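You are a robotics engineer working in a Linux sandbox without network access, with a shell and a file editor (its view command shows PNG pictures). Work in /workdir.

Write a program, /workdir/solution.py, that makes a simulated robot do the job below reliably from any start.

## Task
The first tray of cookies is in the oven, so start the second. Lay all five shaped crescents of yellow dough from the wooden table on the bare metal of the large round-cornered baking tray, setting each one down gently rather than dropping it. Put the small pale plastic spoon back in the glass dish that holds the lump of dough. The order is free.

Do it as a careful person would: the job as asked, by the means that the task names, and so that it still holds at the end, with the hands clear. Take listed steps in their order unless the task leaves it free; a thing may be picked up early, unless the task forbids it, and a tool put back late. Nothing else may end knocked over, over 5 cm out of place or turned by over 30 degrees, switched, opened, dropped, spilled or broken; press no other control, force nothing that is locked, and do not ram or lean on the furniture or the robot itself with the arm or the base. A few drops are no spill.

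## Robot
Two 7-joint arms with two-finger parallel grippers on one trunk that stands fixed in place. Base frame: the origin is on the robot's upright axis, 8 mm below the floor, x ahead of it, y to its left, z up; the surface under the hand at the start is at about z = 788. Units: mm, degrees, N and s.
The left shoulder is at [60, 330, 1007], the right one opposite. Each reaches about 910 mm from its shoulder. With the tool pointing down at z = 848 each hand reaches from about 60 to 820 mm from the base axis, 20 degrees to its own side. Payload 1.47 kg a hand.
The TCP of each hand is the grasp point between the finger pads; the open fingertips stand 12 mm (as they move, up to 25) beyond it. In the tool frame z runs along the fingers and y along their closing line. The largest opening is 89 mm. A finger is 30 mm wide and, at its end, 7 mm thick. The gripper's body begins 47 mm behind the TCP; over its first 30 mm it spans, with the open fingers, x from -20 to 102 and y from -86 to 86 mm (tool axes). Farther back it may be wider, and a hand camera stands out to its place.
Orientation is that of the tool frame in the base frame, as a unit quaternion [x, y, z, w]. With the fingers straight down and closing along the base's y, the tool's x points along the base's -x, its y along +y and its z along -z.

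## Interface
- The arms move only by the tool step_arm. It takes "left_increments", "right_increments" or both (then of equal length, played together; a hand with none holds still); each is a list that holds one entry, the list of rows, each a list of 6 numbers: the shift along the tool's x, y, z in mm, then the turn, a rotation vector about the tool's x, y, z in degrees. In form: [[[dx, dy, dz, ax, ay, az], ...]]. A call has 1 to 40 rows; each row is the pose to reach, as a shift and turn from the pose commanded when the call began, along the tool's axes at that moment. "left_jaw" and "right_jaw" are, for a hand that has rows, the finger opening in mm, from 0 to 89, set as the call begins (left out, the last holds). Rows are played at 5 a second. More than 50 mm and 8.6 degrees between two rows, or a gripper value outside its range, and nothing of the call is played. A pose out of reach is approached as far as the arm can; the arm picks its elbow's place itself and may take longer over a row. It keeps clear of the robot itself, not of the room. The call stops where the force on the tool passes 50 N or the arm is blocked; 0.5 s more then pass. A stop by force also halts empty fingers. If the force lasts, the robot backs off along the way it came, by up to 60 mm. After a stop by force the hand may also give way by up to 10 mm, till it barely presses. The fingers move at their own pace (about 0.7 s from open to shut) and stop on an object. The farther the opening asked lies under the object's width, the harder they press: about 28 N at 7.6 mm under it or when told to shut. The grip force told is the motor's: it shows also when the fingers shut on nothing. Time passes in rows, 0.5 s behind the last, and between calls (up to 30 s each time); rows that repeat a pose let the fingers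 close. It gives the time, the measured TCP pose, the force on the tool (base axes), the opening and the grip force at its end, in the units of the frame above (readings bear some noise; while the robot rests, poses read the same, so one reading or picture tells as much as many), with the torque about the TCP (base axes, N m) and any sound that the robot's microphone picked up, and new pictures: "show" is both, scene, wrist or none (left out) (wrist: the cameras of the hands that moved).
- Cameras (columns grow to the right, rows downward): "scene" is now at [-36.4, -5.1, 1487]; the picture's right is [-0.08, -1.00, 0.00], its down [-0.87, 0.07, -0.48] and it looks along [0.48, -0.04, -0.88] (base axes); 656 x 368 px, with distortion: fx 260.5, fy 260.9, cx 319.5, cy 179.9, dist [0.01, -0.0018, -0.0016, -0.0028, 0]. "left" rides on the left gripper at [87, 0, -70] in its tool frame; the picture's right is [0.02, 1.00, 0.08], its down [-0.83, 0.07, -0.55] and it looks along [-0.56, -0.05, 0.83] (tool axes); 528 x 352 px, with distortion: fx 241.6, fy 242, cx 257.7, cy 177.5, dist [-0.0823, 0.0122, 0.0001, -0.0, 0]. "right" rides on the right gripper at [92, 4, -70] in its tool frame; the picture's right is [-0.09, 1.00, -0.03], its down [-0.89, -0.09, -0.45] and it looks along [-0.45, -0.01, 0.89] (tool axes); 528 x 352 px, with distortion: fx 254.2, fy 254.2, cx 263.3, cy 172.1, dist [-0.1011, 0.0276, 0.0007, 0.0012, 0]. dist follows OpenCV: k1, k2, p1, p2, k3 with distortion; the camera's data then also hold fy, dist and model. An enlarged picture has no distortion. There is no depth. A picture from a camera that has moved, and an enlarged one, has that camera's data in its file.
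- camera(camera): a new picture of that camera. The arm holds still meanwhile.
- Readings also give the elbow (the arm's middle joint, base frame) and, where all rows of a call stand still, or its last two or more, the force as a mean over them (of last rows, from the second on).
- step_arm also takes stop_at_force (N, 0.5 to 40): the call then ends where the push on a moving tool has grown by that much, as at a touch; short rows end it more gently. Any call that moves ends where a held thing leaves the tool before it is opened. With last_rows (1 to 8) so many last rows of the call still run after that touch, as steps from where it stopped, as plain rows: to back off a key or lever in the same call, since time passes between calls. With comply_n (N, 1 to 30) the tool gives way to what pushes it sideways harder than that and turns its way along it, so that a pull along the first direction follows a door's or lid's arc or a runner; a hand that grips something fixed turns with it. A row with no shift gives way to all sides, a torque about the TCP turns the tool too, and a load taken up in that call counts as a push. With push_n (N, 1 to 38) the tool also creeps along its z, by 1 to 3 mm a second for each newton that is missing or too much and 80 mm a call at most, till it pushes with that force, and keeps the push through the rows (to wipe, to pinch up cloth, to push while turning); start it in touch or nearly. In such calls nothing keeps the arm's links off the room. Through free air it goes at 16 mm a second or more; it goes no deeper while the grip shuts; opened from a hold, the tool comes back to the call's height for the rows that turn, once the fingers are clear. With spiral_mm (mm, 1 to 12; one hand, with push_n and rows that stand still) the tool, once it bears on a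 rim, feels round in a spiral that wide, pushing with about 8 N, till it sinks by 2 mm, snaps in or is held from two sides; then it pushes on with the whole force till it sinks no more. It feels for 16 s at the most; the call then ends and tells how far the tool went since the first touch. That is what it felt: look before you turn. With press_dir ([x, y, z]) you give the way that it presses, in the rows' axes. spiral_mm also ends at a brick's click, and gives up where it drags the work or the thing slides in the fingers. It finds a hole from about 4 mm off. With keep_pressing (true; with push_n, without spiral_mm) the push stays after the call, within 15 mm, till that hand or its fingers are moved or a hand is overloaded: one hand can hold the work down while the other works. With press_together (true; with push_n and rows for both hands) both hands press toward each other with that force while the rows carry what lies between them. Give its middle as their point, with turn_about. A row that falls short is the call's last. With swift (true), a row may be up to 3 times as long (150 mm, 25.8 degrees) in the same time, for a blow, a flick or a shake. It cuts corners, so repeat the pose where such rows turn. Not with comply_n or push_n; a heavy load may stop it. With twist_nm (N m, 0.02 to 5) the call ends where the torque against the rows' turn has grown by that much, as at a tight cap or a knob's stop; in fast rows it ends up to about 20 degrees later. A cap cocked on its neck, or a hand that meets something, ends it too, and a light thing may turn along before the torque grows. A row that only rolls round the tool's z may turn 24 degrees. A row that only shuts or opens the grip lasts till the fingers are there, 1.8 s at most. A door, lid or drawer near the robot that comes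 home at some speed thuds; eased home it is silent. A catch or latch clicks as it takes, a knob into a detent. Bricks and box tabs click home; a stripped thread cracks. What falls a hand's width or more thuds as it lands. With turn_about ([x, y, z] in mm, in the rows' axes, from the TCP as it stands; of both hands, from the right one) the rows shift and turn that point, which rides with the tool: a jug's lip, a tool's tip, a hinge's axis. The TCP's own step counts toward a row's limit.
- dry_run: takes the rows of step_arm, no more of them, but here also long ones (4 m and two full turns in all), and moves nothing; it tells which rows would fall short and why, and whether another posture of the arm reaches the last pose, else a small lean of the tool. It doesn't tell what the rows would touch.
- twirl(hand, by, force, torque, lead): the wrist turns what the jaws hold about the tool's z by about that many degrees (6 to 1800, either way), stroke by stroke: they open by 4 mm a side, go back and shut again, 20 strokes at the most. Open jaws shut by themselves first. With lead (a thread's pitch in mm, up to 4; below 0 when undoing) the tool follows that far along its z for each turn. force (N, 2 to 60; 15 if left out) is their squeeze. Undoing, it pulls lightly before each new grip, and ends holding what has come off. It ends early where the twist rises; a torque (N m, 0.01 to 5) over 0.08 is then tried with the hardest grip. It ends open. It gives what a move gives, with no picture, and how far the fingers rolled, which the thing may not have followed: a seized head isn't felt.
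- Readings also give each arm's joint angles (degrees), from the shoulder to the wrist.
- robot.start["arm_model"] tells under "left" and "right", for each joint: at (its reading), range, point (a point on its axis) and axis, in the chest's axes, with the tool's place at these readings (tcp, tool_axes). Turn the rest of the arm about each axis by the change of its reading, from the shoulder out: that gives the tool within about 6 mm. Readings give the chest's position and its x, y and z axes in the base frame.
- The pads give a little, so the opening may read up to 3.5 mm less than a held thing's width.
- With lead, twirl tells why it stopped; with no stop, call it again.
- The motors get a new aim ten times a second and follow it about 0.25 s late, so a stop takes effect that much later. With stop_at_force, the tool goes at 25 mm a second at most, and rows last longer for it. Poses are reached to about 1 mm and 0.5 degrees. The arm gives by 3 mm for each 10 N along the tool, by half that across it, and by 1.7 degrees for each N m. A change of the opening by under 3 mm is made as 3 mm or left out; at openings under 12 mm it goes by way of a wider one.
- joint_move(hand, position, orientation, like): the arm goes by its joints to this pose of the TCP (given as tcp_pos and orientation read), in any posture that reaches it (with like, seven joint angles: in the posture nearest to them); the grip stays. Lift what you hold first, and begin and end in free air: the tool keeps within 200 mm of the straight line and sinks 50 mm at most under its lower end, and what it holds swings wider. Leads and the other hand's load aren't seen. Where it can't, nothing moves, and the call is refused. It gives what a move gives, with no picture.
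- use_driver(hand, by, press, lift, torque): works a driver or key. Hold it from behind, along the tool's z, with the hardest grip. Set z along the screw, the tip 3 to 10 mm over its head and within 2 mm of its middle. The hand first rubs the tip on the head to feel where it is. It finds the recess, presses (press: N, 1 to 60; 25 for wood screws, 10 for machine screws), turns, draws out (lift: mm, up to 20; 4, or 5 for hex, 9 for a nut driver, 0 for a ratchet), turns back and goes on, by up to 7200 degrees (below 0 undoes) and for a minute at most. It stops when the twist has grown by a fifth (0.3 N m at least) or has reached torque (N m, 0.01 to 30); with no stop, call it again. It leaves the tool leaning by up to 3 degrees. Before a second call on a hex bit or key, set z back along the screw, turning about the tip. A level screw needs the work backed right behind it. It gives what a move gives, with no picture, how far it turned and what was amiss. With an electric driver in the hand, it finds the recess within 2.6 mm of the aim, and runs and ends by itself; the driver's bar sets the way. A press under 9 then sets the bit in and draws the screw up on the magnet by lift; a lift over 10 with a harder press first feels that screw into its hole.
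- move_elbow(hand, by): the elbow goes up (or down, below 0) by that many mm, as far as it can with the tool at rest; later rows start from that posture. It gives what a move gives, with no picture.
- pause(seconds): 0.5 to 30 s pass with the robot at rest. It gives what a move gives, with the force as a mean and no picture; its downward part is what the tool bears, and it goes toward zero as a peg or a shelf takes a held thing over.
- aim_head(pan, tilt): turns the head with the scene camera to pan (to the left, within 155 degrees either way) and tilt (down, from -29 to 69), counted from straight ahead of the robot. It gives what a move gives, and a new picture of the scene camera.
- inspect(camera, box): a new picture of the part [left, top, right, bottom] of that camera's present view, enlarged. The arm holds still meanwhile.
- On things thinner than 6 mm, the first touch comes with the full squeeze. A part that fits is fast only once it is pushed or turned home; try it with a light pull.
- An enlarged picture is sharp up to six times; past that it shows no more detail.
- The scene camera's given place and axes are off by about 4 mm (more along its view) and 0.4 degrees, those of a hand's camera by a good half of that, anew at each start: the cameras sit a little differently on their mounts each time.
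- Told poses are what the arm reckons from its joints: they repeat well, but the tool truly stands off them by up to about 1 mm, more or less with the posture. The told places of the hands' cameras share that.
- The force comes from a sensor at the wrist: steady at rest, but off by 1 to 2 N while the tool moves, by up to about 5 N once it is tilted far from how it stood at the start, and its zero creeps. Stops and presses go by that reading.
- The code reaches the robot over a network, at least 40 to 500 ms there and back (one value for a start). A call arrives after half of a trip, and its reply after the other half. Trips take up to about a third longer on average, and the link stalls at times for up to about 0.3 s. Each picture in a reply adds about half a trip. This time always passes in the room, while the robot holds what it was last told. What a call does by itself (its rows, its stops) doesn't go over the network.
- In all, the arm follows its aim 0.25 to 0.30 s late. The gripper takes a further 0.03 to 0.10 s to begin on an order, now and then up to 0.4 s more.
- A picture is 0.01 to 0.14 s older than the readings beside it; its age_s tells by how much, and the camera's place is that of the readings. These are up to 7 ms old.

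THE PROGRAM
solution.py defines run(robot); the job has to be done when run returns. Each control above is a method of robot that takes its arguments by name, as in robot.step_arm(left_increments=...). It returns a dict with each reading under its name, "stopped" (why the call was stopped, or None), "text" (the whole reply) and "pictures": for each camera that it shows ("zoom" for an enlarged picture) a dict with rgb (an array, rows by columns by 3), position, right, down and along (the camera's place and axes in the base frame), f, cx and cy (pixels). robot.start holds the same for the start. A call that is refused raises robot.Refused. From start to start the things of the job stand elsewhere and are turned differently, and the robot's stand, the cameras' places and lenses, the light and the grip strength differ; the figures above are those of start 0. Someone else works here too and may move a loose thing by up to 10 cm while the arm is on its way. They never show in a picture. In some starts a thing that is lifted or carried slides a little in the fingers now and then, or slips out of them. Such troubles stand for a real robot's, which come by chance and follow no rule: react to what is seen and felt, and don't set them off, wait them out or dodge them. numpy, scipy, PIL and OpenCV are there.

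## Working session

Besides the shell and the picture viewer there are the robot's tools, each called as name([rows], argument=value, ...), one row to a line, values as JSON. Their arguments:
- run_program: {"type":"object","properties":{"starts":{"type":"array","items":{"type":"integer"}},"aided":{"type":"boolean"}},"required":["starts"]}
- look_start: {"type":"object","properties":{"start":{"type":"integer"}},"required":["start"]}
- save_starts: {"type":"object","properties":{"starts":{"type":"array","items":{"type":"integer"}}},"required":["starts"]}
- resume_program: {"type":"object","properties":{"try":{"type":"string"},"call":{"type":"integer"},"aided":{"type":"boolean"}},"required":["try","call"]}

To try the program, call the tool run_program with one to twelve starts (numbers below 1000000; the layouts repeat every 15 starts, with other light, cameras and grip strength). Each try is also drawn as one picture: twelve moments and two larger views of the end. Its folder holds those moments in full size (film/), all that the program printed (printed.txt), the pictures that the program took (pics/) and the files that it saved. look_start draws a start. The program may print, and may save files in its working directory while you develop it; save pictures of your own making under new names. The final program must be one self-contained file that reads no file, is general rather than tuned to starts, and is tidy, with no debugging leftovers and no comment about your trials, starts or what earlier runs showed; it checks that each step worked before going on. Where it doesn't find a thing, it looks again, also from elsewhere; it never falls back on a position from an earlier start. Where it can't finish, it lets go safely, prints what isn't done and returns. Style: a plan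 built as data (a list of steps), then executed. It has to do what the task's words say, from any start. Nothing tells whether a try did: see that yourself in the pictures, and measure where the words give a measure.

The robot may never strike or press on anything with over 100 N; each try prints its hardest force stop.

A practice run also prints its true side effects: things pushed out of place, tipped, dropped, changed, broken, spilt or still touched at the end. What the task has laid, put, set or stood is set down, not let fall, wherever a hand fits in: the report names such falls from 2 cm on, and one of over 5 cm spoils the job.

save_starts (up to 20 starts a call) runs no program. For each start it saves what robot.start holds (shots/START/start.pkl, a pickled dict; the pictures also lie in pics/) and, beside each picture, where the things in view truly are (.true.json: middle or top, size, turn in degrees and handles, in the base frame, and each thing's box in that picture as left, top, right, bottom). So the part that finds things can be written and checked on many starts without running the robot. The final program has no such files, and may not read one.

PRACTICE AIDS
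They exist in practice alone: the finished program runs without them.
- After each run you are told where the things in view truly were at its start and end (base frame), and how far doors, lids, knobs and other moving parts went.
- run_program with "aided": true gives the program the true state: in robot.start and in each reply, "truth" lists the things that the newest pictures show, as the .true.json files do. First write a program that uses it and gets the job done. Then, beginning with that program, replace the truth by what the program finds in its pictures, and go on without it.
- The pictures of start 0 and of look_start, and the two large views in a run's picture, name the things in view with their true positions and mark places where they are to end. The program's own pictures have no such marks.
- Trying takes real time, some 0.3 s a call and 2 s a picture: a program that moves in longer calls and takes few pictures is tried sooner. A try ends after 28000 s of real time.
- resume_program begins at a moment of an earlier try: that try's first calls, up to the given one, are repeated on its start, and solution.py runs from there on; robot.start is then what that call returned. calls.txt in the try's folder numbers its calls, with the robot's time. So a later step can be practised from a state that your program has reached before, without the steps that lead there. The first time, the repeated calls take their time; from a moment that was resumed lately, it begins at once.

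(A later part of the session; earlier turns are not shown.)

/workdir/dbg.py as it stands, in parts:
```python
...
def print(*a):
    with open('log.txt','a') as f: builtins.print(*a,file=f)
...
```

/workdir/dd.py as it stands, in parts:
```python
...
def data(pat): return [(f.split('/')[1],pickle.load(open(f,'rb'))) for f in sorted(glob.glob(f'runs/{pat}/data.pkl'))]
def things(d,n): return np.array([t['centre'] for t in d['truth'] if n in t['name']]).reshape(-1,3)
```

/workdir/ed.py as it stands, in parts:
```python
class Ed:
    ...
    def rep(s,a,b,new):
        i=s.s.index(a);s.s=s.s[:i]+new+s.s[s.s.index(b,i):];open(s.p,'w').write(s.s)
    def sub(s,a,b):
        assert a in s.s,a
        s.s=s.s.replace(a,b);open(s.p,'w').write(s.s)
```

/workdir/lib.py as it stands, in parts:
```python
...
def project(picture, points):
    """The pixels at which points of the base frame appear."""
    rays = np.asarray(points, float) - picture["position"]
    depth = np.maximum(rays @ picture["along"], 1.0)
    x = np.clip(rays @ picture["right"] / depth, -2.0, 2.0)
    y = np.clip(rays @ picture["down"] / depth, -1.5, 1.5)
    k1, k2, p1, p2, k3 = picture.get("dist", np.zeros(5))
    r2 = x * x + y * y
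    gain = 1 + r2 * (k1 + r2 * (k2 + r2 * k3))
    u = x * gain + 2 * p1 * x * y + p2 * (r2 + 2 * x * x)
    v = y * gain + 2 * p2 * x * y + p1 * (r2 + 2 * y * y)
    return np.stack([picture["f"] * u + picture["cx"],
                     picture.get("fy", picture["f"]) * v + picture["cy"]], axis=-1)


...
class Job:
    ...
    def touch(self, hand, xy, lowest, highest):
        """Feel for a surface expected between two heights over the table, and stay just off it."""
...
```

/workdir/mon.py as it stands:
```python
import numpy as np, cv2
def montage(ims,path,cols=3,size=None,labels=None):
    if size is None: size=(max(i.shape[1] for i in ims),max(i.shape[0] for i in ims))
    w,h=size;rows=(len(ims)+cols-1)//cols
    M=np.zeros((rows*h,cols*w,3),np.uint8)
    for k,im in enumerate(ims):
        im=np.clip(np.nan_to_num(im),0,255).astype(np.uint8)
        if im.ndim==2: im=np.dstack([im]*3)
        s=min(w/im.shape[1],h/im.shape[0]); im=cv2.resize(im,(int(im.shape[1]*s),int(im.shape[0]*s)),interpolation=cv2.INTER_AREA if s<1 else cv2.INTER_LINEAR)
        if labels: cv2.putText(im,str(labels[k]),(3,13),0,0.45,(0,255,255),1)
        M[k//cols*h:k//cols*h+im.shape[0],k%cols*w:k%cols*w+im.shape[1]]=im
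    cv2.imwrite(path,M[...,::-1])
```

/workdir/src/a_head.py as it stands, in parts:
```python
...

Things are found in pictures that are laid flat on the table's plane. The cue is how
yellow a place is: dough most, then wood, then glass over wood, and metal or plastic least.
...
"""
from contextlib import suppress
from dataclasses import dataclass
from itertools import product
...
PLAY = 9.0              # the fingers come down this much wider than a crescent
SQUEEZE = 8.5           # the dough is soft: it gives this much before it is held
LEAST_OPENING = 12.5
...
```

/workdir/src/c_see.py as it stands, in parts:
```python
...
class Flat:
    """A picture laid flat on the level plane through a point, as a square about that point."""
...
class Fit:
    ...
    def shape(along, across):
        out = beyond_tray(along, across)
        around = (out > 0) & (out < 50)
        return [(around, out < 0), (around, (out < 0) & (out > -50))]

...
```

```bash
cd /workdir && cat src/c_see.py
```

```text
# ---------------------------------------------------------------- seeing

YELLOW_WEIGHTS = (0.0, 1.5)     # in some light the dough is no yellower than the wood
PALE_WEIGHT = -10.0


def grid(half, step):
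    offsets = step * np.arange(-round(half / step), round(half / step) + 1)
    return np.stack(np.meshgrid(offsets, offsets), axis=-1)


class Flat:
    """A picture laid flat on the level plane through a point, as a square about that point."""

    def __init__(self, picture, point, half, step):
        self.step = step
        self.xy = point[:2] + grid(half, step)
        pixels = project(picture, np.insert(self.xy, 2, point[2], axis=2)).astype(np.float32)
        smooth = cv2.GaussianBlur(picture["rgb"].astype(np.float32), (0, 0), 0.7)
        self.rgb = cv2.GaussianBlur(cv2.remap(smooth, pixels, None, cv2.INTER_LINEAR), (0, 0), 1.0)
        self.yellow = (self.rgb[..., 1] - self.rgb[..., 2]) / (self.rgb[..., 1] + 8)

    def disc(self, diameter):
        size = 2 * round(diameter / self.step / 2) + 1
        return cv2.getStructuringElement(cv2.MORPH_ELLIPSE, (size, size))

    def edges(self, weight, faint):
        """Arrows toward what is brighter and, by weight, yellower; of unit length unless the slope is faint."""
        cue = np.log(self.rgb[..., :2].mean(axis=-1) + 8) + weight * self.yellow
        slope = np.stack(np.gradient(cue, self.step)[::-1], axis=-1)
        return slope / np.sqrt((slope ** 2).sum(axis=-1, keepdims=True) + faint ** 2)

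    def sample(self, values, xy):
        return cv2.remap(values, np.float32((xy - self.xy[0, 0]) / self.step), None, cv2.INTER_LINEAR)

    def patches(self, level, least_area, most_area):
        """The places covered by each patch of such a size that is yellower than level."""
        mask = cv2.morphologyEx(np.uint8(self.yellow > level), cv2.MORPH_OPEN, self.disc(6))
        _, labels, stats, _ = cv2.connectedComponentsWithStats(mask)
        areas = stats[:, cv2.CC_STAT_AREA] * self.step ** 2
        return [self.xy[labels == label] for label in range(1, len(areas)) if least_area < areas[label] < most_area]


@dataclass
class Fit:
    """Where a shape lies, and how well it fits there."""
    centre: np.ndarray
    heading: float
    score: float

    def local(self, xy):
        return (xy - self.centre) @ axes(self.heading)

    def place(self, along, across):
        return self.centre + axes(self.heading) @ [along, across]


def fit_shape(flat, cue, shape, reach, headings):
    """Fit a shape, given as pairs of regions: in each pair the cue is to be higher in the first."""
    fits = []
    for heading in headings:
        along, across = np.moveaxis(grid(reach, flat.step) @ axes(heading), -1, 0)
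        kernels = [np.float32(high / high.sum() - low / low.sum()) for high, low in shape(along, across)]
        score = np.min([cv2.filter2D(cue, -1, kernel, borderType=cv2.BORDER_CONSTANT) for kernel in kernels], axis=0)
        fits.append(Fit(flat.xy.reshape(-1, 2)[score.argmax()], float(heading), float(score.max())))
    return max(fits, key=lambda fit: fit.score)


def beyond_tray(along, across):
    """How far outside the tray's rim a place lies; below 0 inside."""
    return np.maximum(abs(along) - TRAY_LENGTH / 2, abs(across) - TRAY_WIDTH / 2)


def tray_in(picture, table):
    """The tray is a grey rectangle with wood round most of it."""
    def shape(along, across):
        out = beyond_tray(along, across)
        around = (out > 0) & (out < 50)
        return [(around, out < 0), (around, (out < 0) & (out > -50))]

    flat = Flat(picture, at(TABLE_MIDDLE, table + TRAY_HEIGHT), 800, 8.0)
    rough = fit_shape(flat, flat.yellow, shape, 440, np.arange(-90, 90, 3))
    flat = Flat(picture, at(rough.centre, table + TRAY_HEIGHT), 460, 3.0)
    return fit_shape(flat, flat.yellow, shape, 440, rough.heading + np.arange(-2, 2.5, 0.5))


def spoon_in(flat, headings):
    """The spoon is a pale bar with a bowl at its front. One side is enough: it may lie along the table's edge."""
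    end, neck = 66, 28

    def left_side(along, across):
        out = np.maximum(abs(along) - end, across - np.interp(along, *SPOON_SIDE[::-1].T))
        inside, around = (across >= 0) & (out < 0), (across >= 0) & (out >= 0) & (out < 9)
        tail, waist, bowl = along < -neck, abs(along) <= neck, along > neck
        bulge = bowl & inside & (across > 5)
        return [(tail & inside, around & (along < -end) & (across < 7)), (tail & inside, tail & around),
                (waist & inside, waist & around), (bulge, waist & around), (bulge, bowl & around)]

    def right_side(along, across):
        return left_side(along, -across)

    ground = np.median(flat.yellow[flat.yellow >= 0.5 * np.percentile(flat.yellow, 98)])
    pale = np.clip((0.85 * ground - flat.yellow) / (0.25 * ground), 0, 1)
    return max((fit_shape(flat, pale, side, end + 15, headings) for side in (left_side, right_side)),
               key=lambda fit: fit.score)


def dish_in(picture, near, table):
    """The dish is a ring that is paler inside than outside. Its heading points from the lump to the free side."""
    flat = Flat(picture, at(near, table + DISH_HEIGHT), 2 * DISH_RADIUS + 15, 1.5)
    edges = flat.edges(PALE_WEIGHT, 0.03)
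    circle = DISH_RADIUS * unit(np.arange(0, 360, 3)).T
    rim = max((fit for size in np.arange(0.92, 1.085, 0.01) for fit in match_outline(flat, edges, size * circle, [0])),
              key=lambda fit: fit.score)
    within = np.linalg.norm(flat.xy - rim.centre, axis=-1) < 0.9 * DISH_RADIUS
    level = np.percentile(flat.yellow[within], [45, 88]).mean()
    lump = cv2.morphologyEx((within & (flat.yellow > level)).astype(np.uint8), cv2.MORPH_OPEN, flat.disc(18))
    reach = ((flat.xy[lump > 0] - rim.centre) @ unit(np.arange(360))).max(axis=0, initial=-DISH_RADIUS)
    return Fit(rim.centre, float(reach.argmin()), rim.score if lump.any() else 0.0)


def dishes_in(picture, point, table):
    """The rings round all patches of the lump's size."""
    flat = Flat(picture, at(point, table + 30), 400, 2.0)
    lumps = []
    for level in np.arange(0.3, 0.9, 0.03):
        for patch in flat.patches(level, 9000, 17000):
            if not is_near(patch.mean(axis=0), lumps, 40):
                lumps.append(patch.mean(axis=0))
    return [dish for lump in lumps if distance((dish := dish_in(picture, lump, table)).centre, lump) < 60]


def inward(outline):
    """The inward normals of an outline that runs anticlockwise."""
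    way = np.roll(outline, -1, axis=0) - np.roll(outline, 1, axis=0)
    return way @ axes(90).T / np.linalg.norm(way, axis=1, keepdims=True)


def match_outline(flat, edges, outline, headings, allowed=True):
    """The allowed places where edges run along an outline, the best first."""
    size, margin = len(edges), int(np.linalg.norm(outline, axis=1).max() / flat.step) + 1
    padded = np.pad(np.moveaxis(edges, -1, 0), ((0, 0), (margin, margin), (margin, margin)))
    scores = np.zeros((len(headings), size, size), np.float32)
    for score, heading in zip(scores, headings):
        turned = outline @ axes(heading).T
        for (column, row), normal in zip(np.rint(turned / flat.step).astype(int) + margin, np.float32(inward(turned))):
            window = padded[:, row:row + size, column:column + size]
            score += normal[0] * window[0] + normal[1] * window[1]
    best = scores.max(axis=0) / len(outline) * allowed
    peaks = np.argwhere((best == maximum_filter(best, int(36 / flat.step))) & (best > 0))
    fits = [Fit(flat.xy[row, column], headings[scores[:, row, column].argmax()], best[row, column])
            for row, column in peaks]
    return sorted(fits, key=lambda fit: -fit.score)


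def spoon_lies_in(dish, picture, table):
    """Whether the spoon's outline shows well within the dish's rim."""
    flat = Flat(picture, at(dish.centre, table + 20), DISH_RADIUS + 30, 1.2)
    corners = np.vstack([SPOON_SIDE, SPOON_SIDE[::-1] * [1, -1]])
    outline = np.linspace(corners, np.roll(corners, -1, axis=0), 3, endpoint=False, axis=1).reshape(-1, 2)
    within = np.linalg.norm(flat.xy - dish.centre, axis=-1) < 0.7 * DISH_RADIUS
    fits = [fit for size in (0.94, 1.0, 1.06)
            for fit in match_outline(flat, flat.edges(PALE_WEIGHT, 0.1), size * outline, np.arange(0, 360, 2), within)]
    return max((fit.score for fit in fits), default=0.0) > 0.78


def likely_crescents(picture, point, table):
    """The places in a whole picture that are worth a closer look, the likeliest first."""
    flat = Flat(picture, at(point, table + CRESCENT_WAIST), 360, 1.3)
    yellow = cv2.erode(flat.yellow, flat.disc(10)) > 0.3
    fits = []
    for weight, outline in product(YELLOW_WEIGHTS, (CRESCENT, BENT)):
        fits += match_outline(flat, flat.edges(weight, 0.01), outline[::2], np.arange(0, 360, 10), yellow)
    places = []
    for fit in sorted(fits, key=lambda fit: -fit.score):
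        if fit.score > 0.6 and not is_near(fit.centre, places, 20):
            places.append(fit.centre)
    return places


@dataclass
class Crescent:
    outline: np.ndarray
    heading: float      # from horn to horn
    score: float

    @property
    def centre(self):
        return self.outline.mean(axis=0)

    @property
    def on_edge(self):
        return np.ptp(self.outline @ unit(self.heading + 90)) < 18.5


def trace_crescent(picture, point, within, outlines, headings):
    """Lay outlines on the edges near a point and let them cling to these. Gives the best."""
    coarse, fine = (Flat(picture, point, within + 24, step) for step in (0.8, 0.4))
    allowed = (np.linalg.norm(coarse.xy - point[:2], axis=-1) < within) & (coarse.yellow > 0.3)
    shifts = np.arange(-2, 2.1, 0.2)
    traced = []
    for weight in YELLOW_WEIGHTS:
        rough, strong, faint = coarse.edges(weight, 0.02), fine.edges(weight, 0.15), fine.edges(weight, 0.02)
        for model in outlines:
            centred = model - model.mean(axis=0)
            for fit in match_outline(coarse, rough, centred, headings, allowed)[:1]:
                outline = fit.centre + centred @ axes(fit.heading).T
                for _ in range(3):
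                    normals = inward(outline)[:, None]
                    pull = (fine.sample(strong, outline[:, None] + shifts[:, None] * normals) * normals).sum(axis=-1)
                    shift = shifts[np.argmax(gaussian_filter1d(pull, 2, axis=0, mode="wrap") - 0.03 * shifts ** 2, axis=1)]
                    outline = outline + gaussian_filter1d(shift[:, None] * normals[:, 0], 2, axis=0, mode="wrap")
                clinging = (fine.sample(faint, outline[None])[0] * inward(outline)).sum(axis=-1).mean()
                crescent = Crescent(outline, fit.heading, (fit.score + 2 * clinging) / 3)
                if model is ON_EDGE:    # a plain oval also fits a knot in the wood, or half a crescent
                    crescent.score -= 0.12
                traced.append(crescent)
    return max(traced, key=lambda crescent: crescent.score, default=Crescent(point[:2] + CRESCENT, 0.0, 0.0))
```

```bash
cd /workdir && cat src/d_job.py
```

```text
# ---------------------------------------------------------------- the job

@dataclass
class Grip:
    """Where the fingers come down: their middle, the heading along their pads, and their opening."""
    centre: np.ndarray
    heading: float
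    opening: float

    @property
    def footprint(self):
        size = PAD_WIDTH, self.opening + 2 * FINGER
        return self.centre + (grid(0.5, 0.125).reshape(-1, 2) * size) @ axes(self.heading).T


def grip_on(crescent, turn=0, shift=0):
    """The fingers round a crescent. Unturned, they meet its two flanks and spare the horns, which would cling."""
    heading = crescent.heading + 85 + turn
    across = (crescent.outline - crescent.centre) @ unit(heading + 90)
    middle = crescent.centre + axes(heading) @ [shift, (across.min() + across.max()) / 2]
    return Grip(middle, heading, np.ptp(across) + PLAY)


class Job:
    """What is known of the table, and the actions and checks from which the plan is made."""

    def __init__(self, robot):
        self.robot = robot
        self.left, self.right = Hand(robot, "left"), Hand(robot, "right")
        self.table = TABLE_HEIGHT
        self.tray = self.dish = self.spoon = None
        self.dough_level = None             # what is yellower than this on the tray is dough
        self.crescent = None                # the crescent that is next
        self.laid = []                      # the places of the crescents on the tray
        self.neighbours = []                # the places of all crescents but the next
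        self.bare = []                      # places where a close look showed no crescent
        self.taken_from = {}                # for a hand that holds something, the way to put it back

    # Moves that all steps share.

    def view(self, hand, x, y, height):
        hand.aim_down(at([x, y], self.table + height))
        return hand.look()

    def go(self, hand, xy, height, yaw=None, lean=None, **options):
        if not hand.move(at(xy, self.table + height), yaw, lean, **options):
            why = hand.reading["stopped"] or "it fell short"
            if "left the tool" in why:
                self.let_go(hand)
            raise Trouble(f"the {hand.side} hand didn't get to {np.round(xy[:2])}: {why}")

    def hover(self, hand, xy, yaw=None, **options):
        self.go(hand, xy, HOVER, yaw, hand.lean_for(at(xy, self.table + HOVER)), **options)

    def touch(self, hand, xy, lowest, highest):
        """Feel for a surface expected between two heights over the table, and stay just off it."""
        self.go(hand, xy, highest, stride=8, stop_at_force=TOUCH_FORCE)
        z = hand.feel_down(xy, self.table + lowest)
        if z is None:
            raise Trouble(f"the {hand.side} hand felt nothing under it")
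        hand.move(at(xy, z + 0.8))
        return z

    def let_go(self, hand):
        hand.set_jaw(hand.opening + 13)
        self.taken_from.pop(hand, None)
        hand.move(at(hand.tip, max(self.table + HOVER, hand.tip[2] + 15)), stride=5)

    def withdraw(self):
        """Set down what is held, and take both hands up and out of the head's view."""
        for hand, (x, y, height) in ((self.right, RIGHT_VIEWS[0]), (self.left, LEFT_VIEWS[0])):
            if hand in self.taken_from:
                above, yaw, lean = self.taken_from[hand]
                hand.move(at(hand.tip, above[2]), stride=10)
                hand.move(above, yaw, lean, stride=25)
                hand.feel_down(hand.tip, self.table - 4)
                self.let_go(hand)
            if hand.tip[2] < self.table + 130:
                inward_by = 50 * unit(heading_of(hand.shoulder - hand.tip))
                hand.move(at(hand.tip, max(self.table + HOVER, hand.tip[2])), stride=10)
                hand.move(at(hand.tip[:2] + inward_by, self.table + 140))
            hand.aim_down(at([x, y], self.table + height))

    # The tray.

    def tray_pictures(self):
        if self.tray:
            yield self.view(self.left, *self.tray.place(10, 100), 500)
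        yield self.robot.aim_head(pan=-8, tilt=55)["pictures"]["scene"]
        for view in LEFT_VIEWS:
            yield self.view(self.left, *view)

    def find_tray(self):
        """Find the tray, and the crescents that lie on its floor."""
        for picture in self.tray_pictures():
            tray = tray_in(picture, self.table)
            if tray.score > 0.12:
                flat = Flat(picture, at(tray.centre, self.table + TRAY_FLOOR + CRESCENT_WAIST), 360, 1.5)
                self.dough_level = np.median(flat.yellow[beyond_tray(*tray.local(flat.xy).T).T < -25]) + 0.22
                places = [patch.mean(axis=0) for patch in flat.patches(self.dough_level, 200, 1000)]
                self.tray, self.laid = tray, [xy for xy in places if beyond_tray(*tray.local(xy)) < -25]
                return
        raise Trouble("the tray wasn't found")

    def floor_at(self, xy):
        return TRAY_FLOOR if beyond_tray(*self.tray.local(xy[:2])) < 0 else 0.0

    def count_laid(self):
        self.find_tray()
        return len(self.laid)

    def free_slots(self):
        """The free places on the tray, those in easy reach first."""
        slots = [xy for slot in SLOTS if not is_near(xy := self.tray.place(*slot), self.laid, 50)]
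        return sorted(slots, key=lambda xy: np.linalg.norm(self.left.lean_for(at(xy, self.table + HOVER))))

    def feel_table_height(self):
        spot = self.free_slots()[0]
        self.go(self.left, spot, 70, 0.0, self.left.lean_for(at(spot, self.table + 70)), jaw=25)
        self.table = self.touch(self.left, spot, -35, 25) - TRAY_FLOOR
        self.go(self.left, spot, HOVER)

    # The crescents.

    def trace(self, xy, outlines=OUTLINES, headings=range(0, 360, 5), within=18):
        """What is most like a crescent about a place, in an enlarged picture."""
        point = at(xy, self.table + self.floor_at(xy) + CRESCENT_WAIST)
        return trace_crescent(self.left.look_at(point, 46), point, within, outlines, headings)

    def trace_from_above(self, xy):
        lean = np.interp(distance(xy, self.left.shoulder), [350, 600], [15, CAMERA_LEAN])
        self.left.aim_down(at(xy, self.table + 340), lean)
        return self.trace(xy)

    def crescent_shift(self):
        """How far the chosen crescent seems to lie from where it was traced."""
        seen = self.trace(self.crescent.centre, [self.crescent.outline], range(-30, 31, 5))
        if seen.score < LIKELY or abs(seen.heading) > 15:
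            raise Trouble("the crescent no longer lies as it did")
        return seen.centre - self.crescent.centre

    def choose_crescent(self):
        """Find a crescent that isn't laid yet: the first sure one, or else the likeliest of all views."""
        missing = max(CRESCENTS - len(self.laid), 1)
        best = LIKELY
        for view in LEFT_VIEWS:
            places = [xy for xy in likely_crescents(self.view(self.left, *view), view, self.table)
                      if not is_near(xy, self.laid, 25) and distance(xy, self.left.shoulder) < 840]
            places.sort(key=lambda xy: is_near(xy, self.bare, 15))
            for xy in places[:missing + 3]:
                crescent = self.trace_from_above(xy)
                if crescent.score > best:
                    self.crescent, best = crescent, crescent.score
                    self.neighbours = [other for other in places[:missing] if other is not xy] + self.laid
                if crescent.score > SURE:
                    return
                if crescent.score < LIKELY:
                    self.bare.append(xy)
        if best == LIKELY:
            raise Trouble("no crescent was found on the table")

    def true_up_camera(self):
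        """Seen from opposite yaws, a crescent seems to shift by twice the camera's error."""
        hand = self.left
        shifts = []
        for yaw in (-90, 90):
            self.hover(hand, self.crescent.centre, yaw, jaw=55)
            shifts.append(self.crescent_shift())
        if distance(*shifts) > 18:
            raise Trouble("the crescent moved between two looks")
        hand.camera_error += at((shifts[1] - shifts[0]) / 2, 0) @ hand.frame

    def lack_of_room(self, grip, neighbours=()):
        """By how much the fingers come too near to the tray's rim or to other crescents."""
        gaps = [np.linalg.norm(grip.footprint - xy, axis=1).min() - 14 for xy in neighbours]
        gaps.append(abs(beyond_tray(*self.tray.local(grip.footprint).T) + 10).min() - 10)
        return max(3 - min(gaps), 0)

    def reach_for(self, grip):
        """Bring the fingers over their place at the crescent, by a close look. Gives that place."""
        hand = self.left
        self.hover(hand, self.crescent.centre, hand.yaw_along(grip.heading, grip.centre), jaw=55)
        xy = grip.centre + self.crescent_shift()
        self.hover(hand, xy, jaw=grip.opening)
        return xy

    def nudge(self, fingers, heading, travel, height=1.5):
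        """Push the crescent a little way with the fingers, and trace it anew."""
        hand, xy = self.left, self.reach_for(fingers)
        height += self.touch(hand, xy, -5, 24) - self.table
        for part in (0, travel, travel - 5):
            self.go(hand, xy + part * unit(heading), height, stride=5, stop_at_force=2 * TOUCH_FORCE)
        self.go(hand, hand.tip, HOVER, stride=8)
        self.crescent = self.trace_from_above(self.crescent.centre + (travel - 5) * unit(heading))
        if self.crescent.score < LIKELY:
            raise Trouble("the crescent isn't where it was pushed to")

    def lay_flat(self):
        """Tip over a crescent that stands on edge, with a stroke that would pass over one that lies."""
        crescent = self.crescent
        if crescent.on_edge:
            heading = max((crescent.heading + 90, crescent.heading - 90),
                          key=lambda heading: unit(heading) @ (self.tray.centre - crescent.centre))
            self.nudge(Grip(crescent.centre - 24 * unit(heading), heading + 90, 2), heading, 45, 13.5)

    def draw_from_rim(self):
        """Make room for the fingers at a crescent that lies near the tray's rim."""
        crescent = self.crescent
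        if self.lack_of_room(grip_on(crescent)):
            away = max(self.tray.heading + np.arange(0, 360, 90),
                       key=lambda heading: abs(beyond_tray(*self.tray.local(crescent.centre + unit(heading)))))
            cages = [grip_on(crescent, away - crescent.heading + turn, shift)
                     for turn, shift in product((5, -20, 30, -40, 50), (0, -6, 6))]
            cage = min(cages, key=lambda grip: self.lack_of_room(grip, self.neighbours))
            if self.lack_of_room(cage, self.neighbours) < 4:
                self.nudge(cage, away, 25)

    def draw_near(self):
        """Draw a far crescent to where the hand can take it without leaning."""
        crescent, hand = self.crescent, self.left
        inward = heading_of(hand.shoulder[:2] - crescent.centre)
        too_far = distance(crescent.centre, hand.shoulder) - UPRIGHT_REACH
        if too_far > 0:
            behind = ((crescent.centre - crescent.outline) @ unit(inward)).max() + PAD_WIDTH / 2 + 7
            self.nudge(Grip(crescent.centre - behind * unit(inward), inward, 13), inward, too_far + 25)

    def take_crescent(self):
        hand = self.left
        grips = [(abs(turn) / 10 + abs(shift) / 4, grip_on(self.crescent, turn, shift))
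                 for turn, shift in product(range(-90, 90, 10), (0, -4, 4, -8, 8))]
        _, grip = min(grips, key=lambda pair: pair[0] + 2 * self.lack_of_room(pair[1], self.neighbours))
        xy = self.reach_for(grip)
        self.touch(hand, xy, -5, 18)
        hand.set_jaw(max(grip.opening - PLAY - SQUEEZE, LEAST_OPENING))
        self.taken_from[hand] = at(xy, self.table + CARRY), hand.yaw, hand.lean
        self.go(hand, xy, CARRY, stride=8)
        if self.trace(self.crescent.centre, within=10).score > SURE:
            self.let_go(hand)
            raise Trouble("the crescent has stayed on the table")

    def bring_crescent_over_tray(self):
        """Stop short of a free place to see that it is bare, then go over it."""
        hand = self.left
        for slot in self.free_slots():
            outward = heading_of(slot - hand.shoulder[:2])
            lean = hand.lean_for(at(slot, self.table + HOVER))
            self.go(hand, slot - 60 * unit(outward), CARRY, outward, lean, stride=25)
            floor = Flat(hand.look(), at(slot, self.table + TRAY_FLOOR + CRESCENT_WAIST), 26, 1.0)
            if not floor.patches(self.dough_level, 40, np.inf):
                self.go(hand, slot, CARRY, stride=25)
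                return
        raise Trouble("no bare place was seen on the tray")

    def lay_crescent(self):
        hand = self.left
        dough = hand.tip - CRESCENT_WAIST * hand.frame[:, 2]
        if not Flat(hand.look(), dough, 14, 0.5).patches(self.dough_level, 60, np.inf):
            self.let_go(hand)
            raise Trouble("the crescent was lost on the way")
        self.touch(hand, hand.tip, TRAY_FLOOR - 6, TRAY_FLOOR + 12)
        self.let_go(hand)

    def lay_all_flat(self):
        for xy in self.laid:
            self.crescent = self.trace_from_above(xy)
            if self.crescent.score > LIKELY:
                self.lay_flat()

    # The spoon.

    def find_dish(self):
        for view in RIGHT_VIEWS:
            dishes = dishes_in(self.view(self.right, *view), view, self.table)
            dish = max(dishes, key=lambda fit: fit.score, default=None)
            if dish and dish.score > 0.42:
                self.dish = dish
                return
        raise Trouble("the glass dish wasn't found")

    def spoon_is_in_dish(self):
        self.find_dish()
        self.right.aim_down(at(self.dish.centre - [50, 0], self.table + 420))
        picture = self.right.look_at(at(self.dish.centre, self.table + DISH_HEIGHT), DISH_RADIUS + 25)
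        return spoon_lies_in(self.dish, picture, self.table)

    def spoon_near(self, guess, picture):
        """What is most like the spoon about a guess, in a closer picture."""
        flat = Flat(picture, at(guess.centre, self.table + 4), 100, 1.0)
        return spoon_in(flat, guess.heading + np.arange(-10, 11, 2))

    def find_spoon(self):
        for view in RIGHT_VIEWS:
            flat = Flat(self.view(self.right, *view), at(view, self.table + 4), 400, 2.5)
            guess = spoon_in(flat, np.arange(0, 360, 5))
            self.spoon = self.spoon_near(guess, self.right.look_at(at(guess.centre, self.table), 100))
            if self.spoon.score > 0.62 and distance(self.spoon.centre, self.dish.centre) > 0.7 * DISH_RADIUS:
                return
        raise Trouble("the spoon wasn't found")

    def check_spoon_is_held(self):
        if not 5.5 < self.right.opening < 30:
            self.let_go(self.right)
            raise Trouble("the spoon isn't between the fingers")

    def take_spoon(self):
        hand, guess = self.right, self.spoon
        self.hover(hand, guess.centre, hand.yaw_along(guess.heading, guess.centre))
        picture = hand.look()
        spoon = self.spoon_near(guess, picture)
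        if spoon.score < 0.45 or distance(spoon.centre, guess.centre) > 25:
            raise Trouble("the spoon no longer lies as it did")
        # At the table's edge the fingers close a little toward the wood, so as not to push the spoon off.
        flat = Flat(picture, at(spoon.centre, self.table), 30, 2.0)
        wood = flat.yellow > 0.6 * np.percentile(flat.yellow, 90)
        inland = flat.xy[wood].mean(axis=0) - spoon.centre
        xy = spoon.centre + 0.2 * inland
        self.hover(hand, xy, hand.yaw + spoon.heading - guess.heading, jaw=30)
        self.touch(hand, xy, -6, 14)
        hand.set_jaw(3)
        self.taken_from[hand] = at(xy + 2 * inland, self.table + HOVER), hand.yaw, hand.lean
        hand.move(at(xy + 2 * inland, self.table + HOVER), stride=12)
        self.check_spoon_is_held()

    def bring_spoon_over_dish(self):
        hand = self.right
        for _ in range(3):
            xy = self.dish.place(48, 0)
            tip = at(xy, self.table + HOVER)
            reached = hand.move(tip, hand.yaw_along(self.dish.heading + 90, xy), hand.lean_for(tip), stride=25)
            self.check_spoon_is_held()
            dish = dish_in(hand.look(), self.dish.centre, self.table)
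            if not reached or dish.score < 0.22:
                break
            if distance(dish.centre, self.dish.centre) < 15:
                return
            self.dish = dish
        raise Trouble("the dish isn't under the spoon")

    def lay_spoon(self):
        self.touch(self.right, self.right.tip[:2], 0, DISH_HEIGHT - 3)
        self.let_go(self.right)


# ---------------------------------------------------------------- the plan

@dataclass
class Step:
    name: str
    actions: list                       # each raises Trouble where it sees that it hasn't worked
    is_done: Optional[Callable] = None  # a look at the outcome; a step without one is done by its actions
    needs: tuple = ()
    done: bool = False


def make_plan(job):
    height = Step("find the tray and feel how high it stands", [job.withdraw, job.find_tray, job.feel_table_height])
    camera = Step("true up the left hand's camera", [job.choose_crescent, job.true_up_camera], needs=(height,))
    crescents = []
    for number in range(1, CRESCENTS + 1):
        crescents.append(Step(f"lay crescent {number} on the tray",
                              [job.choose_crescent, job.draw_near, job.draw_from_rim, job.take_crescent,
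                               job.bring_crescent_over_tray, job.lay_crescent],
                              lambda number=number: job.count_laid() >= number, needs=(height, *crescents)))
    flat = Step("see that the crescents lie flat", [job.find_tray, job.lay_all_flat, job.withdraw], needs=(*crescents,))
    spoon = Step("put the spoon in the glass dish",
                 [job.find_spoon, job.take_spoon, job.bring_spoon_over_dish, job.lay_spoon, job.withdraw],
                 job.spoon_is_in_dish, needs=(height,))
    return [height, camera, *crescents, flat, spoon]


def carry_out(step, job):
    """Work at a step till it is seen to be done. Tells whether it is."""
    for tries_left in range(TRIES, -1, -1):
        try:
            if step.is_done() if step.is_done else step.done:
                return True
            for action in step.actions if tries_left else []:
                action()
            step.done = True
        except (Trouble, job.robot.Refused) as trouble:
            print(f"{step.name}: {trouble}")
            with suppress(job.robot.Refused):
                job.withdraw()
    return False


def run(robot):
    job = Job(robot)
    plan = make_plan(job)
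    # The second pass sees that all still holds, and takes up what was left.
    for step in plan + plan:
        step.done = all(needed.done for needed in step.needs) and carry_out(step, job)
    job.withdraw()
    left_undone = [step.name for step in plan if not step.done]
    print("Not done: " + "; ".join(left_undone) if left_undone else "All done.")
```

```bash
cd /workdir && cat ex13.py dbg.py spy.py lg.sh dd.py t6.py; ls runs | tail -20
```

```text
def run(robot):
    robot=Spy(robot);J=robot.job=Job(robot);L=J.left
    def tru(tag):
        robot.tag=tag;L.look_at(P,40);robot.tag=None
        T=np.array([t['centre'] for t in robot.truth if 'cres' in t['name']]).reshape(-1,3)
        return T[np.argmin(np.linalg.norm(T-P,axis=1))] if len(T) else np.full(3,np.nan)
    try:
        J.withdraw();J.find_tray();J.feel_table_height();J.choose_crescent();J.true_up_camera()
        n=0
        for k in range(5):
            J.withdraw();J.find_tray();J.choose_crescent()
            for rep in range(3):
              try:
                n+=1;V=('fast','slow')[n%2];globals()['SQUEEZE']=(10,8,7)[rep]
                if rep: J.crescent=J.trace_from_above(c2[:2])
                else: J.draw_near();J.draw_from_rim()
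                if J.crescent.on_edge:
                    J.lay_flat();print('T toppled',not J.crescent.on_edge,round(J.crescent.score,2))
                if J.crescent.score<LIKELY: print('lost');break
                J.take_crescent();w=L.opening
                if not rep: J.bring_crescent_over_tray()
                J.touch(L,L.tip,-3,15);P=at(L.tip,J.table+9);c0=tru('down');L.set_jaw(w+13);J.taken_from.clear();c1=tru('open')
                if V=='slow': L.move(L.tip+[0,0,14],stride=.35)
                L.move(at(L.tip,J.table+HOVER),stride=5);c2=tru('up')
                if distance(c0,c1)<2.5 and distance(c1,c2)<2: print(V,'clean',rep)
                else: print(V,f'rep{rep} {w} op {distance(c0,c1):.0f} up {distance(c1,c2):.0f} z {c2[2]-J.table:.0f}')
              except Trouble as t: print(rep,t);break
        robot.aim_head(pan=120,tilt=-20)
        for h in (L,J.right): h.move(h.shoulder+[500,0,250],0,[30,0]);h.move(h.shoulder+[650,0,450],0,[110,0])
    except Exception: print(traceback.format_exc()[-600:])
    pickle.dump([d for d in robot.D if d['tag'] or 'trace_from_above' in d['stack']],open('data.pkl','wb'))

# ---- debug harness
import builtins,pickle,sys,traceback
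def print(*a):
    with open('log.txt','a') as f: builtins.print(*a,file=f)
class Spy:
    def __init__(s,r): s.r=r;s.start=r.start;s.Refused=r.Refused;s.D=[];s.job=None;s.truth=[];s.tag=None
    def __getattr__(s,n):
        def f(**k):
            o=getattr(s.r,n)(**k)
            if o.get('stopped') and 'feel_down' not in [x.name for x in traceback.extract_stack()]: print('STOP',o['stopped'][:150])
            for c,p in (o.get('pictures') or {}).items():
                st=[x.name for x in traceback.extract_stack()][:-1];s.truth=o.get('truth',[])
                h=getattr(s.job,k.get('camera','left'),s.job.left)
                s.D.append(dict(stack=st[-5:],cam=k.get('camera',c),zoom=c=='zoom',p=dict(p),truth=s.truth,z0=s.job.table,tip=h.tip,frame=h.frame,w=h.opening,clock=max(s.job.left.reading['clock'],s.job.right.reading['clock']),tag=s.tag))
            return o
        return f

_Job=Job
def _wrap(cls,name):
    f=getattr(cls,name)
    def g(self,*a,**k):
        try:
            r=f(self,*a,**k)
        finally:
            pass
        extra=''
        if name=='choose_crescent': extra=f'c={self.crescent.centre.round(1)} s={self.crescent.score:.2f}'
        if name=='take_crescent': extra=f'open={self.left.opening} lean={np.linalg.norm(self.left.lean):.0f}'
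        if name=='touch': r0=r;print(f'   touch {r-self.table:.1f}');return r
        if name=='nudge': extra=f'{a[1:]} c={self.crescent.centre.round(1)} s={self.crescent.score:.2f}'
        if name=='true_up_camera': extra=f'err={self.left.camera_error.round(1)}'
        if name=='feel_table_height': extra=f'z={self.table:.1f}'
        if name=='find_spoon': extra=f'{self.spoon}'
        if name=='take_spoon': extra=f'open={self.right.opening}'
        print(f'  [{max(self.left.reading["clock"],self.right.reading["clock"]):.0f}]',name,'' if r is None else r,extra)
        return r
    setattr(cls,name,g)
for _n in 'touch feel_table_height choose_crescent true_up_camera take_crescent nudge spoon_is_in_dish find_spoon take_spoon bring_spoon_over_dish lay_spoon'.split(): _wrap(Job,_n)
_run=run
def run(robot):
    global Job
    R=Spy(robot)
    def mk(r):
        R.job=_Job(r);return R.job
    Job=mk
    try: _run(R)
    except Exception: print(traceback.format_exc())
    finally: pickle.dump(R.D,open('data.pkl','wb'))
R=${1:-$(ls runs | tail -1 | cut -c1-3)}
for f in runs/$R*; do echo "== $f touch $(grep '   touch' $f/log.txt | awk '{printf "%s ",$2}') open $(grep -o 'open=[0-9.]*' $f/log.txt | cut -c6- | tr '\n' ' ')"; grep -v -e '   touch' -e feel_table -e choose_cr -e true_up -e take_ -e _spoon -e spoon_is $f/log.txt | cut -c1-170 | uniq -c | cut -c6- | head -14; done
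from lib import *
import pickle,glob,os,sys
from mon import montage
def last(): return sorted(os.listdir('runs'))[-1][:3]
def data(pat): return [(f.split('/')[1],pickle.load(open(f,'rb'))) for f in sorted(glob.glob(f'runs/{pat}/data.pkl'))]
def things(d,n): return np.array([t['centre'] for t in d['truth'] if n in t['name']]).reshape(-1,3)
from dd import *
pat=sys.argv[1];t0=float(sys.argv[2]);t1=float(sys.argv[3])
skip=sys.argv[4].split(',') if len(sys.argv)>4 else []
ims=[]
for n,D in data(pat):
    for i,d in enumerate(D):
        t=i if D[-1]['clock'] is None else d['clock']
        names=[x for x in d['stack'] if x not in('g','look','look_at','view','f')]
        if t1<0: print(t,names[-1],end='; ')
        if t0<=t<=t1 and not any(s in d['stack'] for s in skip):
            im=d['p']['rgb'].copy()
            s=min(320/im.shape[1],260/im.shape[0]);im=cv2.resize(im,None,fx=s,fy=s,interpolation=cv2.INTER_AREA)
            c=np.zeros((260,320,3),np.uint8);h=min(260,im.shape[0]);c[:h,:im.shape[1]]=im[:h]
            cv2.putText(c,f"{t:.0f} "+'/'.join(x[:16] for x in names[-2:]),(2,12),0,.42,(0,255,255),1)
            ims.append(c)
print(len(ims))
ims=ims[:20]
if ims:
    while len(ims)%5: ims.append(ims[0]*0)
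    cv2.imwrite('v/m0.png',np.vstack([np.hstack(ims[i:i+5]) for i in range(0,len(ims),5)])[...,::-1])
020_start1
020_start17
020_start21
020_start3
020_start5
020_start6
020_start8
020_start9
021_start15
021_start16
021_start21
021_start23
021_start24
021_start25
022_start10
022_start11
022_start12
022_start13
022_start17
022_start2
```

```bash
cd /workdir && for d in runs/022_*; do echo == $d; cut -c1-170 $d/log.txt | head -40; done
```

```text
== runs/022_start10
slow clean 0
fast clean 1
slow clean 2
fast clean 0
slow rep1 15.2 op 3 up 7 z 11
2 the crescent isn't where it was pushed to
slow clean 0
fast clean 1
STOP stopped in row 3 (left hand): the held thing left the tool; the commanded pose is now the measured one
2 the left hand didn't get to [525.  75.]: stopped in row 3 (left hand): the held thing left the tool; the commanded pose is now the measured one
fast clean 0
slow rep1 16.4 op 7 up 3 z 10
fast clean 2
slow rep0 22.4 op 4 up 17 z 9
fast rep1 15.2 op 3 up 0 z 10
slow rep2 10.4 op 4 up 1 z 11
== runs/022_start11
slow clean 0
fast clean 1
slow rep2 14.7 op 4 up 0 z 10
fast clean 0
slow clean 1
fast rep2 12.0 op 2 up 9 z 11
slow clean 0
fast clean 1
slow rep2 12.9 op 4 up 0 z 10
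fast clean 0
slow rep1 12.9 op 4 up 0 z 10
2 the crescent isn't where it was pushed to
slow rep0 21.9 op 4 up 16 z 9
fast rep1 15.9 op 5 up 1 z 10
slow rep2 13.5 op 6 up 7 z 10
== runs/022_start12
slow rep0 20.0 op 3 up 17 z 8
fast clean 1
2 the crescent isn't where it was pushed to
fast rep0 20.0 op 4 up 12 z 11
1 the crescent isn't where it was pushed to
fast clean 0
slow rep1 14.4 op 3 up 0 z 8
2 the crescent isn't where it was pushed to
slow rep0 22.1 op 5 up 20 z 8
fast rep1 15.7 op 3 up 6 z 10
2 the crescent isn't where it was pushed to
fast rep0 22.1 op 3 up 0 z 8
slow rep1 15.7 op 5 up 6 z 9
fast rep2 13.1 op 4 up 0 z 9
== runs/022_start13
slow rep0 22.8 op 4 up 15 z 9
fast clean 1
slow clean 2
fast rep0 22.8 op 4 up 9 z 14
slow rep1 16.8 op 4 up 0 z 10
fast rep2 15.2 op 5 up 0 z 10
slow rep0 22.8 op 4 up 18 z 9
fast clean 1
slow rep2 13.6 op 3 up 0 z 10
fast clean 0
slow clean 1
fast rep2 13.2 op 4 up 0 z 11
0 the crescent isn't where it was pushed to
== runs/022_start17
slow rep0 22.7 op 4 up 16 z 9
fast rep1 17.9 op 4 up 13 z 12
STOP stopped in row 3 (left hand): the held thing left the tool; the commanded pose is now the measured one
2 the left hand didn't get to [612.  17.]: stopped in row 3 (left hand): the held thing left the tool; the commanded pose is now the measured one
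fast clean 0
slow rep1 16.0 op 4 up 0 z 9
fast clean 2
slow clean 0
fast clean 1
slow rep2 10.2 op 3 up 0 z 11
fast clean 0
slow clean 1
fast rep2 13.1 op 4 up 0 z 11
slow clean 0
fast clean 1
STOP stopped in row 3 (left hand): the held thing left the tool; the commanded pose is now the measured one
2 the left hand didn't get to [572. -29.]: stopped in row 3 (left hand): the held thing left the tool; the commanded pose is now the measured one
== runs/022_start2
0 the crescent has stayed on the table
fast clean 0
1 the crescent no longer lies as it did
fast clean 0
slow clean 1
STOP stopped in row 1 (left hand): the held thing left the tool; the commanded pose is now the measured one
2 the left hand didn't get to [635.  47.]: stopped in row 1 (left hand): the held thing left the tool; the commanded pose is now the measured one
slow clean 0
fast rep1 15.7 op 7 up 3 z 12
STOP stopped in row 2 (left hand): the held thing left the tool; the commanded pose is now the measured one
2 the left hand didn't get to [548.  38.]: stopped in row 2 (left hand): the held thing left the tool; the commanded pose is now the measured one
fast rep0 22.0 op 4 up 0 z 8
slow clean 1
2 the crescent isn't where it was pushed to
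```

```bash
cd /workdir && cat > t20.py <<'E'
from dd import *
ims=[]
for n,D in data('022_*'):
    for i,d in enumerate(D):
        if 'nudge' in d['stack']:
            for e in (D[i-1],d):
                p=e['p'];im=p['rgb'].copy()
                T=things(e,'cres')
                px=project(p,T) if len(T) else []
                s=220/max(im.shape[:2]);im=cv2.resize(im,None,fx=s,fy=s,interpolation=cv2.INTER_AREA)
                c=np.zeros((220,220,3),np.uint8);c[:im.shape[0],:im.shape[1]]=im
                for t,q in zip(T,px):
                    q=(q*s).astype(int)
                    cv2.putText(c,f"{t[2]-e['z0']:.0f}",(int(q[0]),int(q[1])),0,.4,(255,0,0),1)
                cv2.putText(c,n[9:]+' '+e['stack'][0][:8]+' '+str(i),(2,12),0,.42,(0,255,255),1)
                ims.append(c)
print(len(ims))
while len(ims)%6: ims.append(ims[0]*0)
cv2.imwrite('v/m0.png',np.vstack([np.hstack(ims[i:i+6]) for i in range(0,len(ims),6)])[...,::-1])
E
python t20.py
```

```text
20
```

View /workdir/v/m0.png

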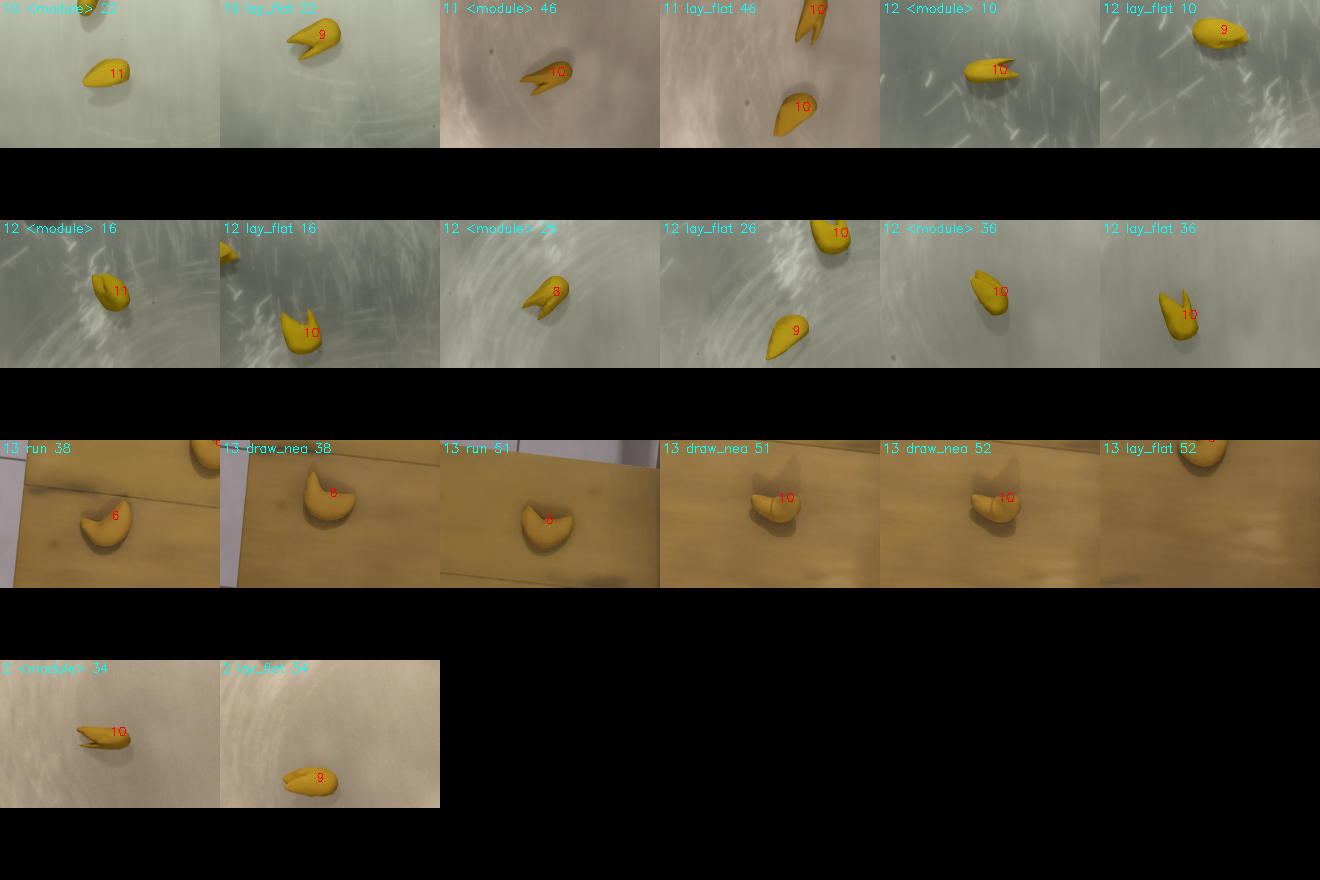

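```bash
cd /workdir && cat > t21.py <<'E'
from dd import *
ims=[]
for n,D in data(sys.argv[1]):
    E=[d for d in D if 'lay_all_flat' in d['stack']][-5:]
    for e in E:
        p=e['p'];T=things(e,'cres')
        P=p['position'];ray=p['along']+p['right']*(p['rgb'].shape[1]/2-p['cx'])/p['f']+p['down']*(p['rgb'].shape[0]/2-p['cy'])/p['f']
        pt=P+ray*(e['z0']+9-P[2])/ray[2]
        F=Flat(p,pt,30,0.4);c=np.ascontiguousarray(np.uint8(F.rgb)[::-1])
        cv2.putText(c,n[9:],(2,12),0,.42,(0,255,255),1)
        ims.append(c)
    while len(ims)%5: ims.append(np.zeros((151,151,3),np.uint8))
print(len(ims))
while len(ims)%10: ims.append(ims[0]*0)
cv2.imwrite('v/m0.png',np.vstack([np.hstack(ims[i:i+10]) for i in range(0,len(ims),10)])[...,::-1])
E
python t21.py '021_*'; ls runs/021_start16 runs/021_start16/film; cat runs/022_start12/printed.txt | head -20
```

```text
25
runs/021_start16:
calls.txt
data.pkl
film
film.png
log.txt
pics
printed.txt
solution.py

runs/021_start16/film:
00_0s.png
01_20s.png
02_39s.png
03_64s.png
04_90s.png
05_112s.png
06_140s.png
07_170s.png
08_220s.png
09_277s.png
10_327s.png
11_397s.png
```

View /workdir/v/m0.png

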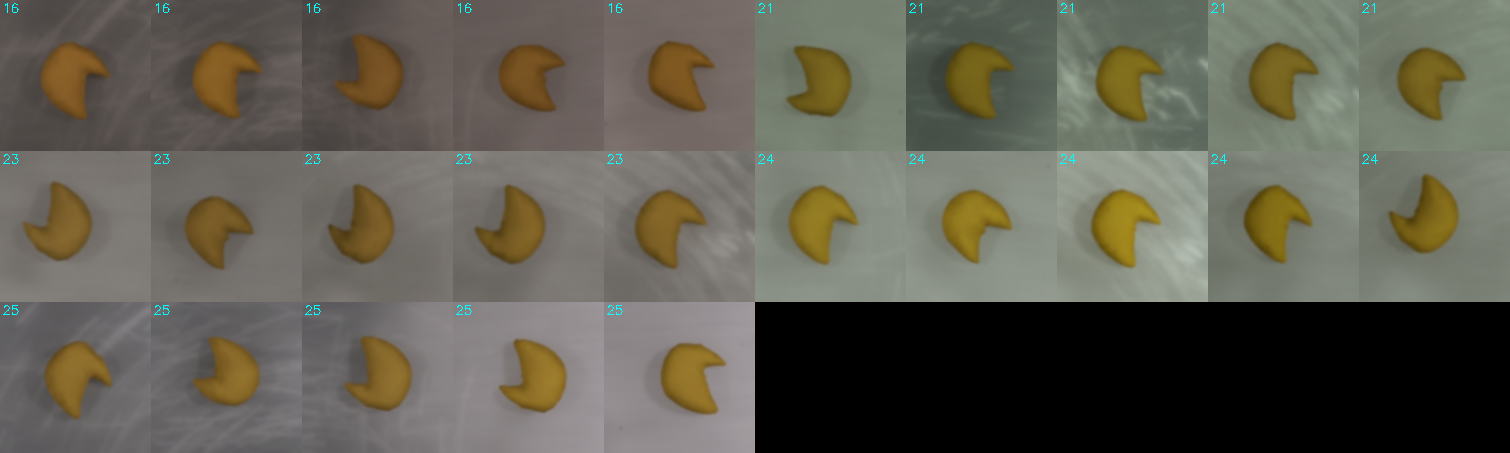

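```bash
cd /workdir && cp -r src src_v21 && cat > e30.py <<'E'
from ed import Ed
e=Ed('a_head.py')
e.rep('Things are found in pictures','"""\nfrom contextlib','''Things are found in pictures that are laid flat on the table's plane, by their outlines and by how
yellow they are: dough most, then wood, then glass over wood, and metal or plastic least. Heights are
found by touch. The left hand moves the crescents and the right hand the spoon; each carries low and
opens only once it has touched down. Units are mm, degrees and N, in the base frame.
''')
e.sub('SQUEEZE = 8.5 ','SQUEEZE = 8.0 ')
E
cat ed.py
```

```text
class Ed:
    def __init__(s,p): s.p='src/'+p;s.s=open(s.p).read()
    def rep(s,a,b,new):
        i=s.s.index(a);s.s=s.s[:i]+new+s.s[s.s.index(b,i):];open(s.p,'w').write(s.s)
    def sub(s,a,b):
        assert a in s.s,a
        s.s=s.s.replace(a,b);open(s.p,'w').write(s.s)
```

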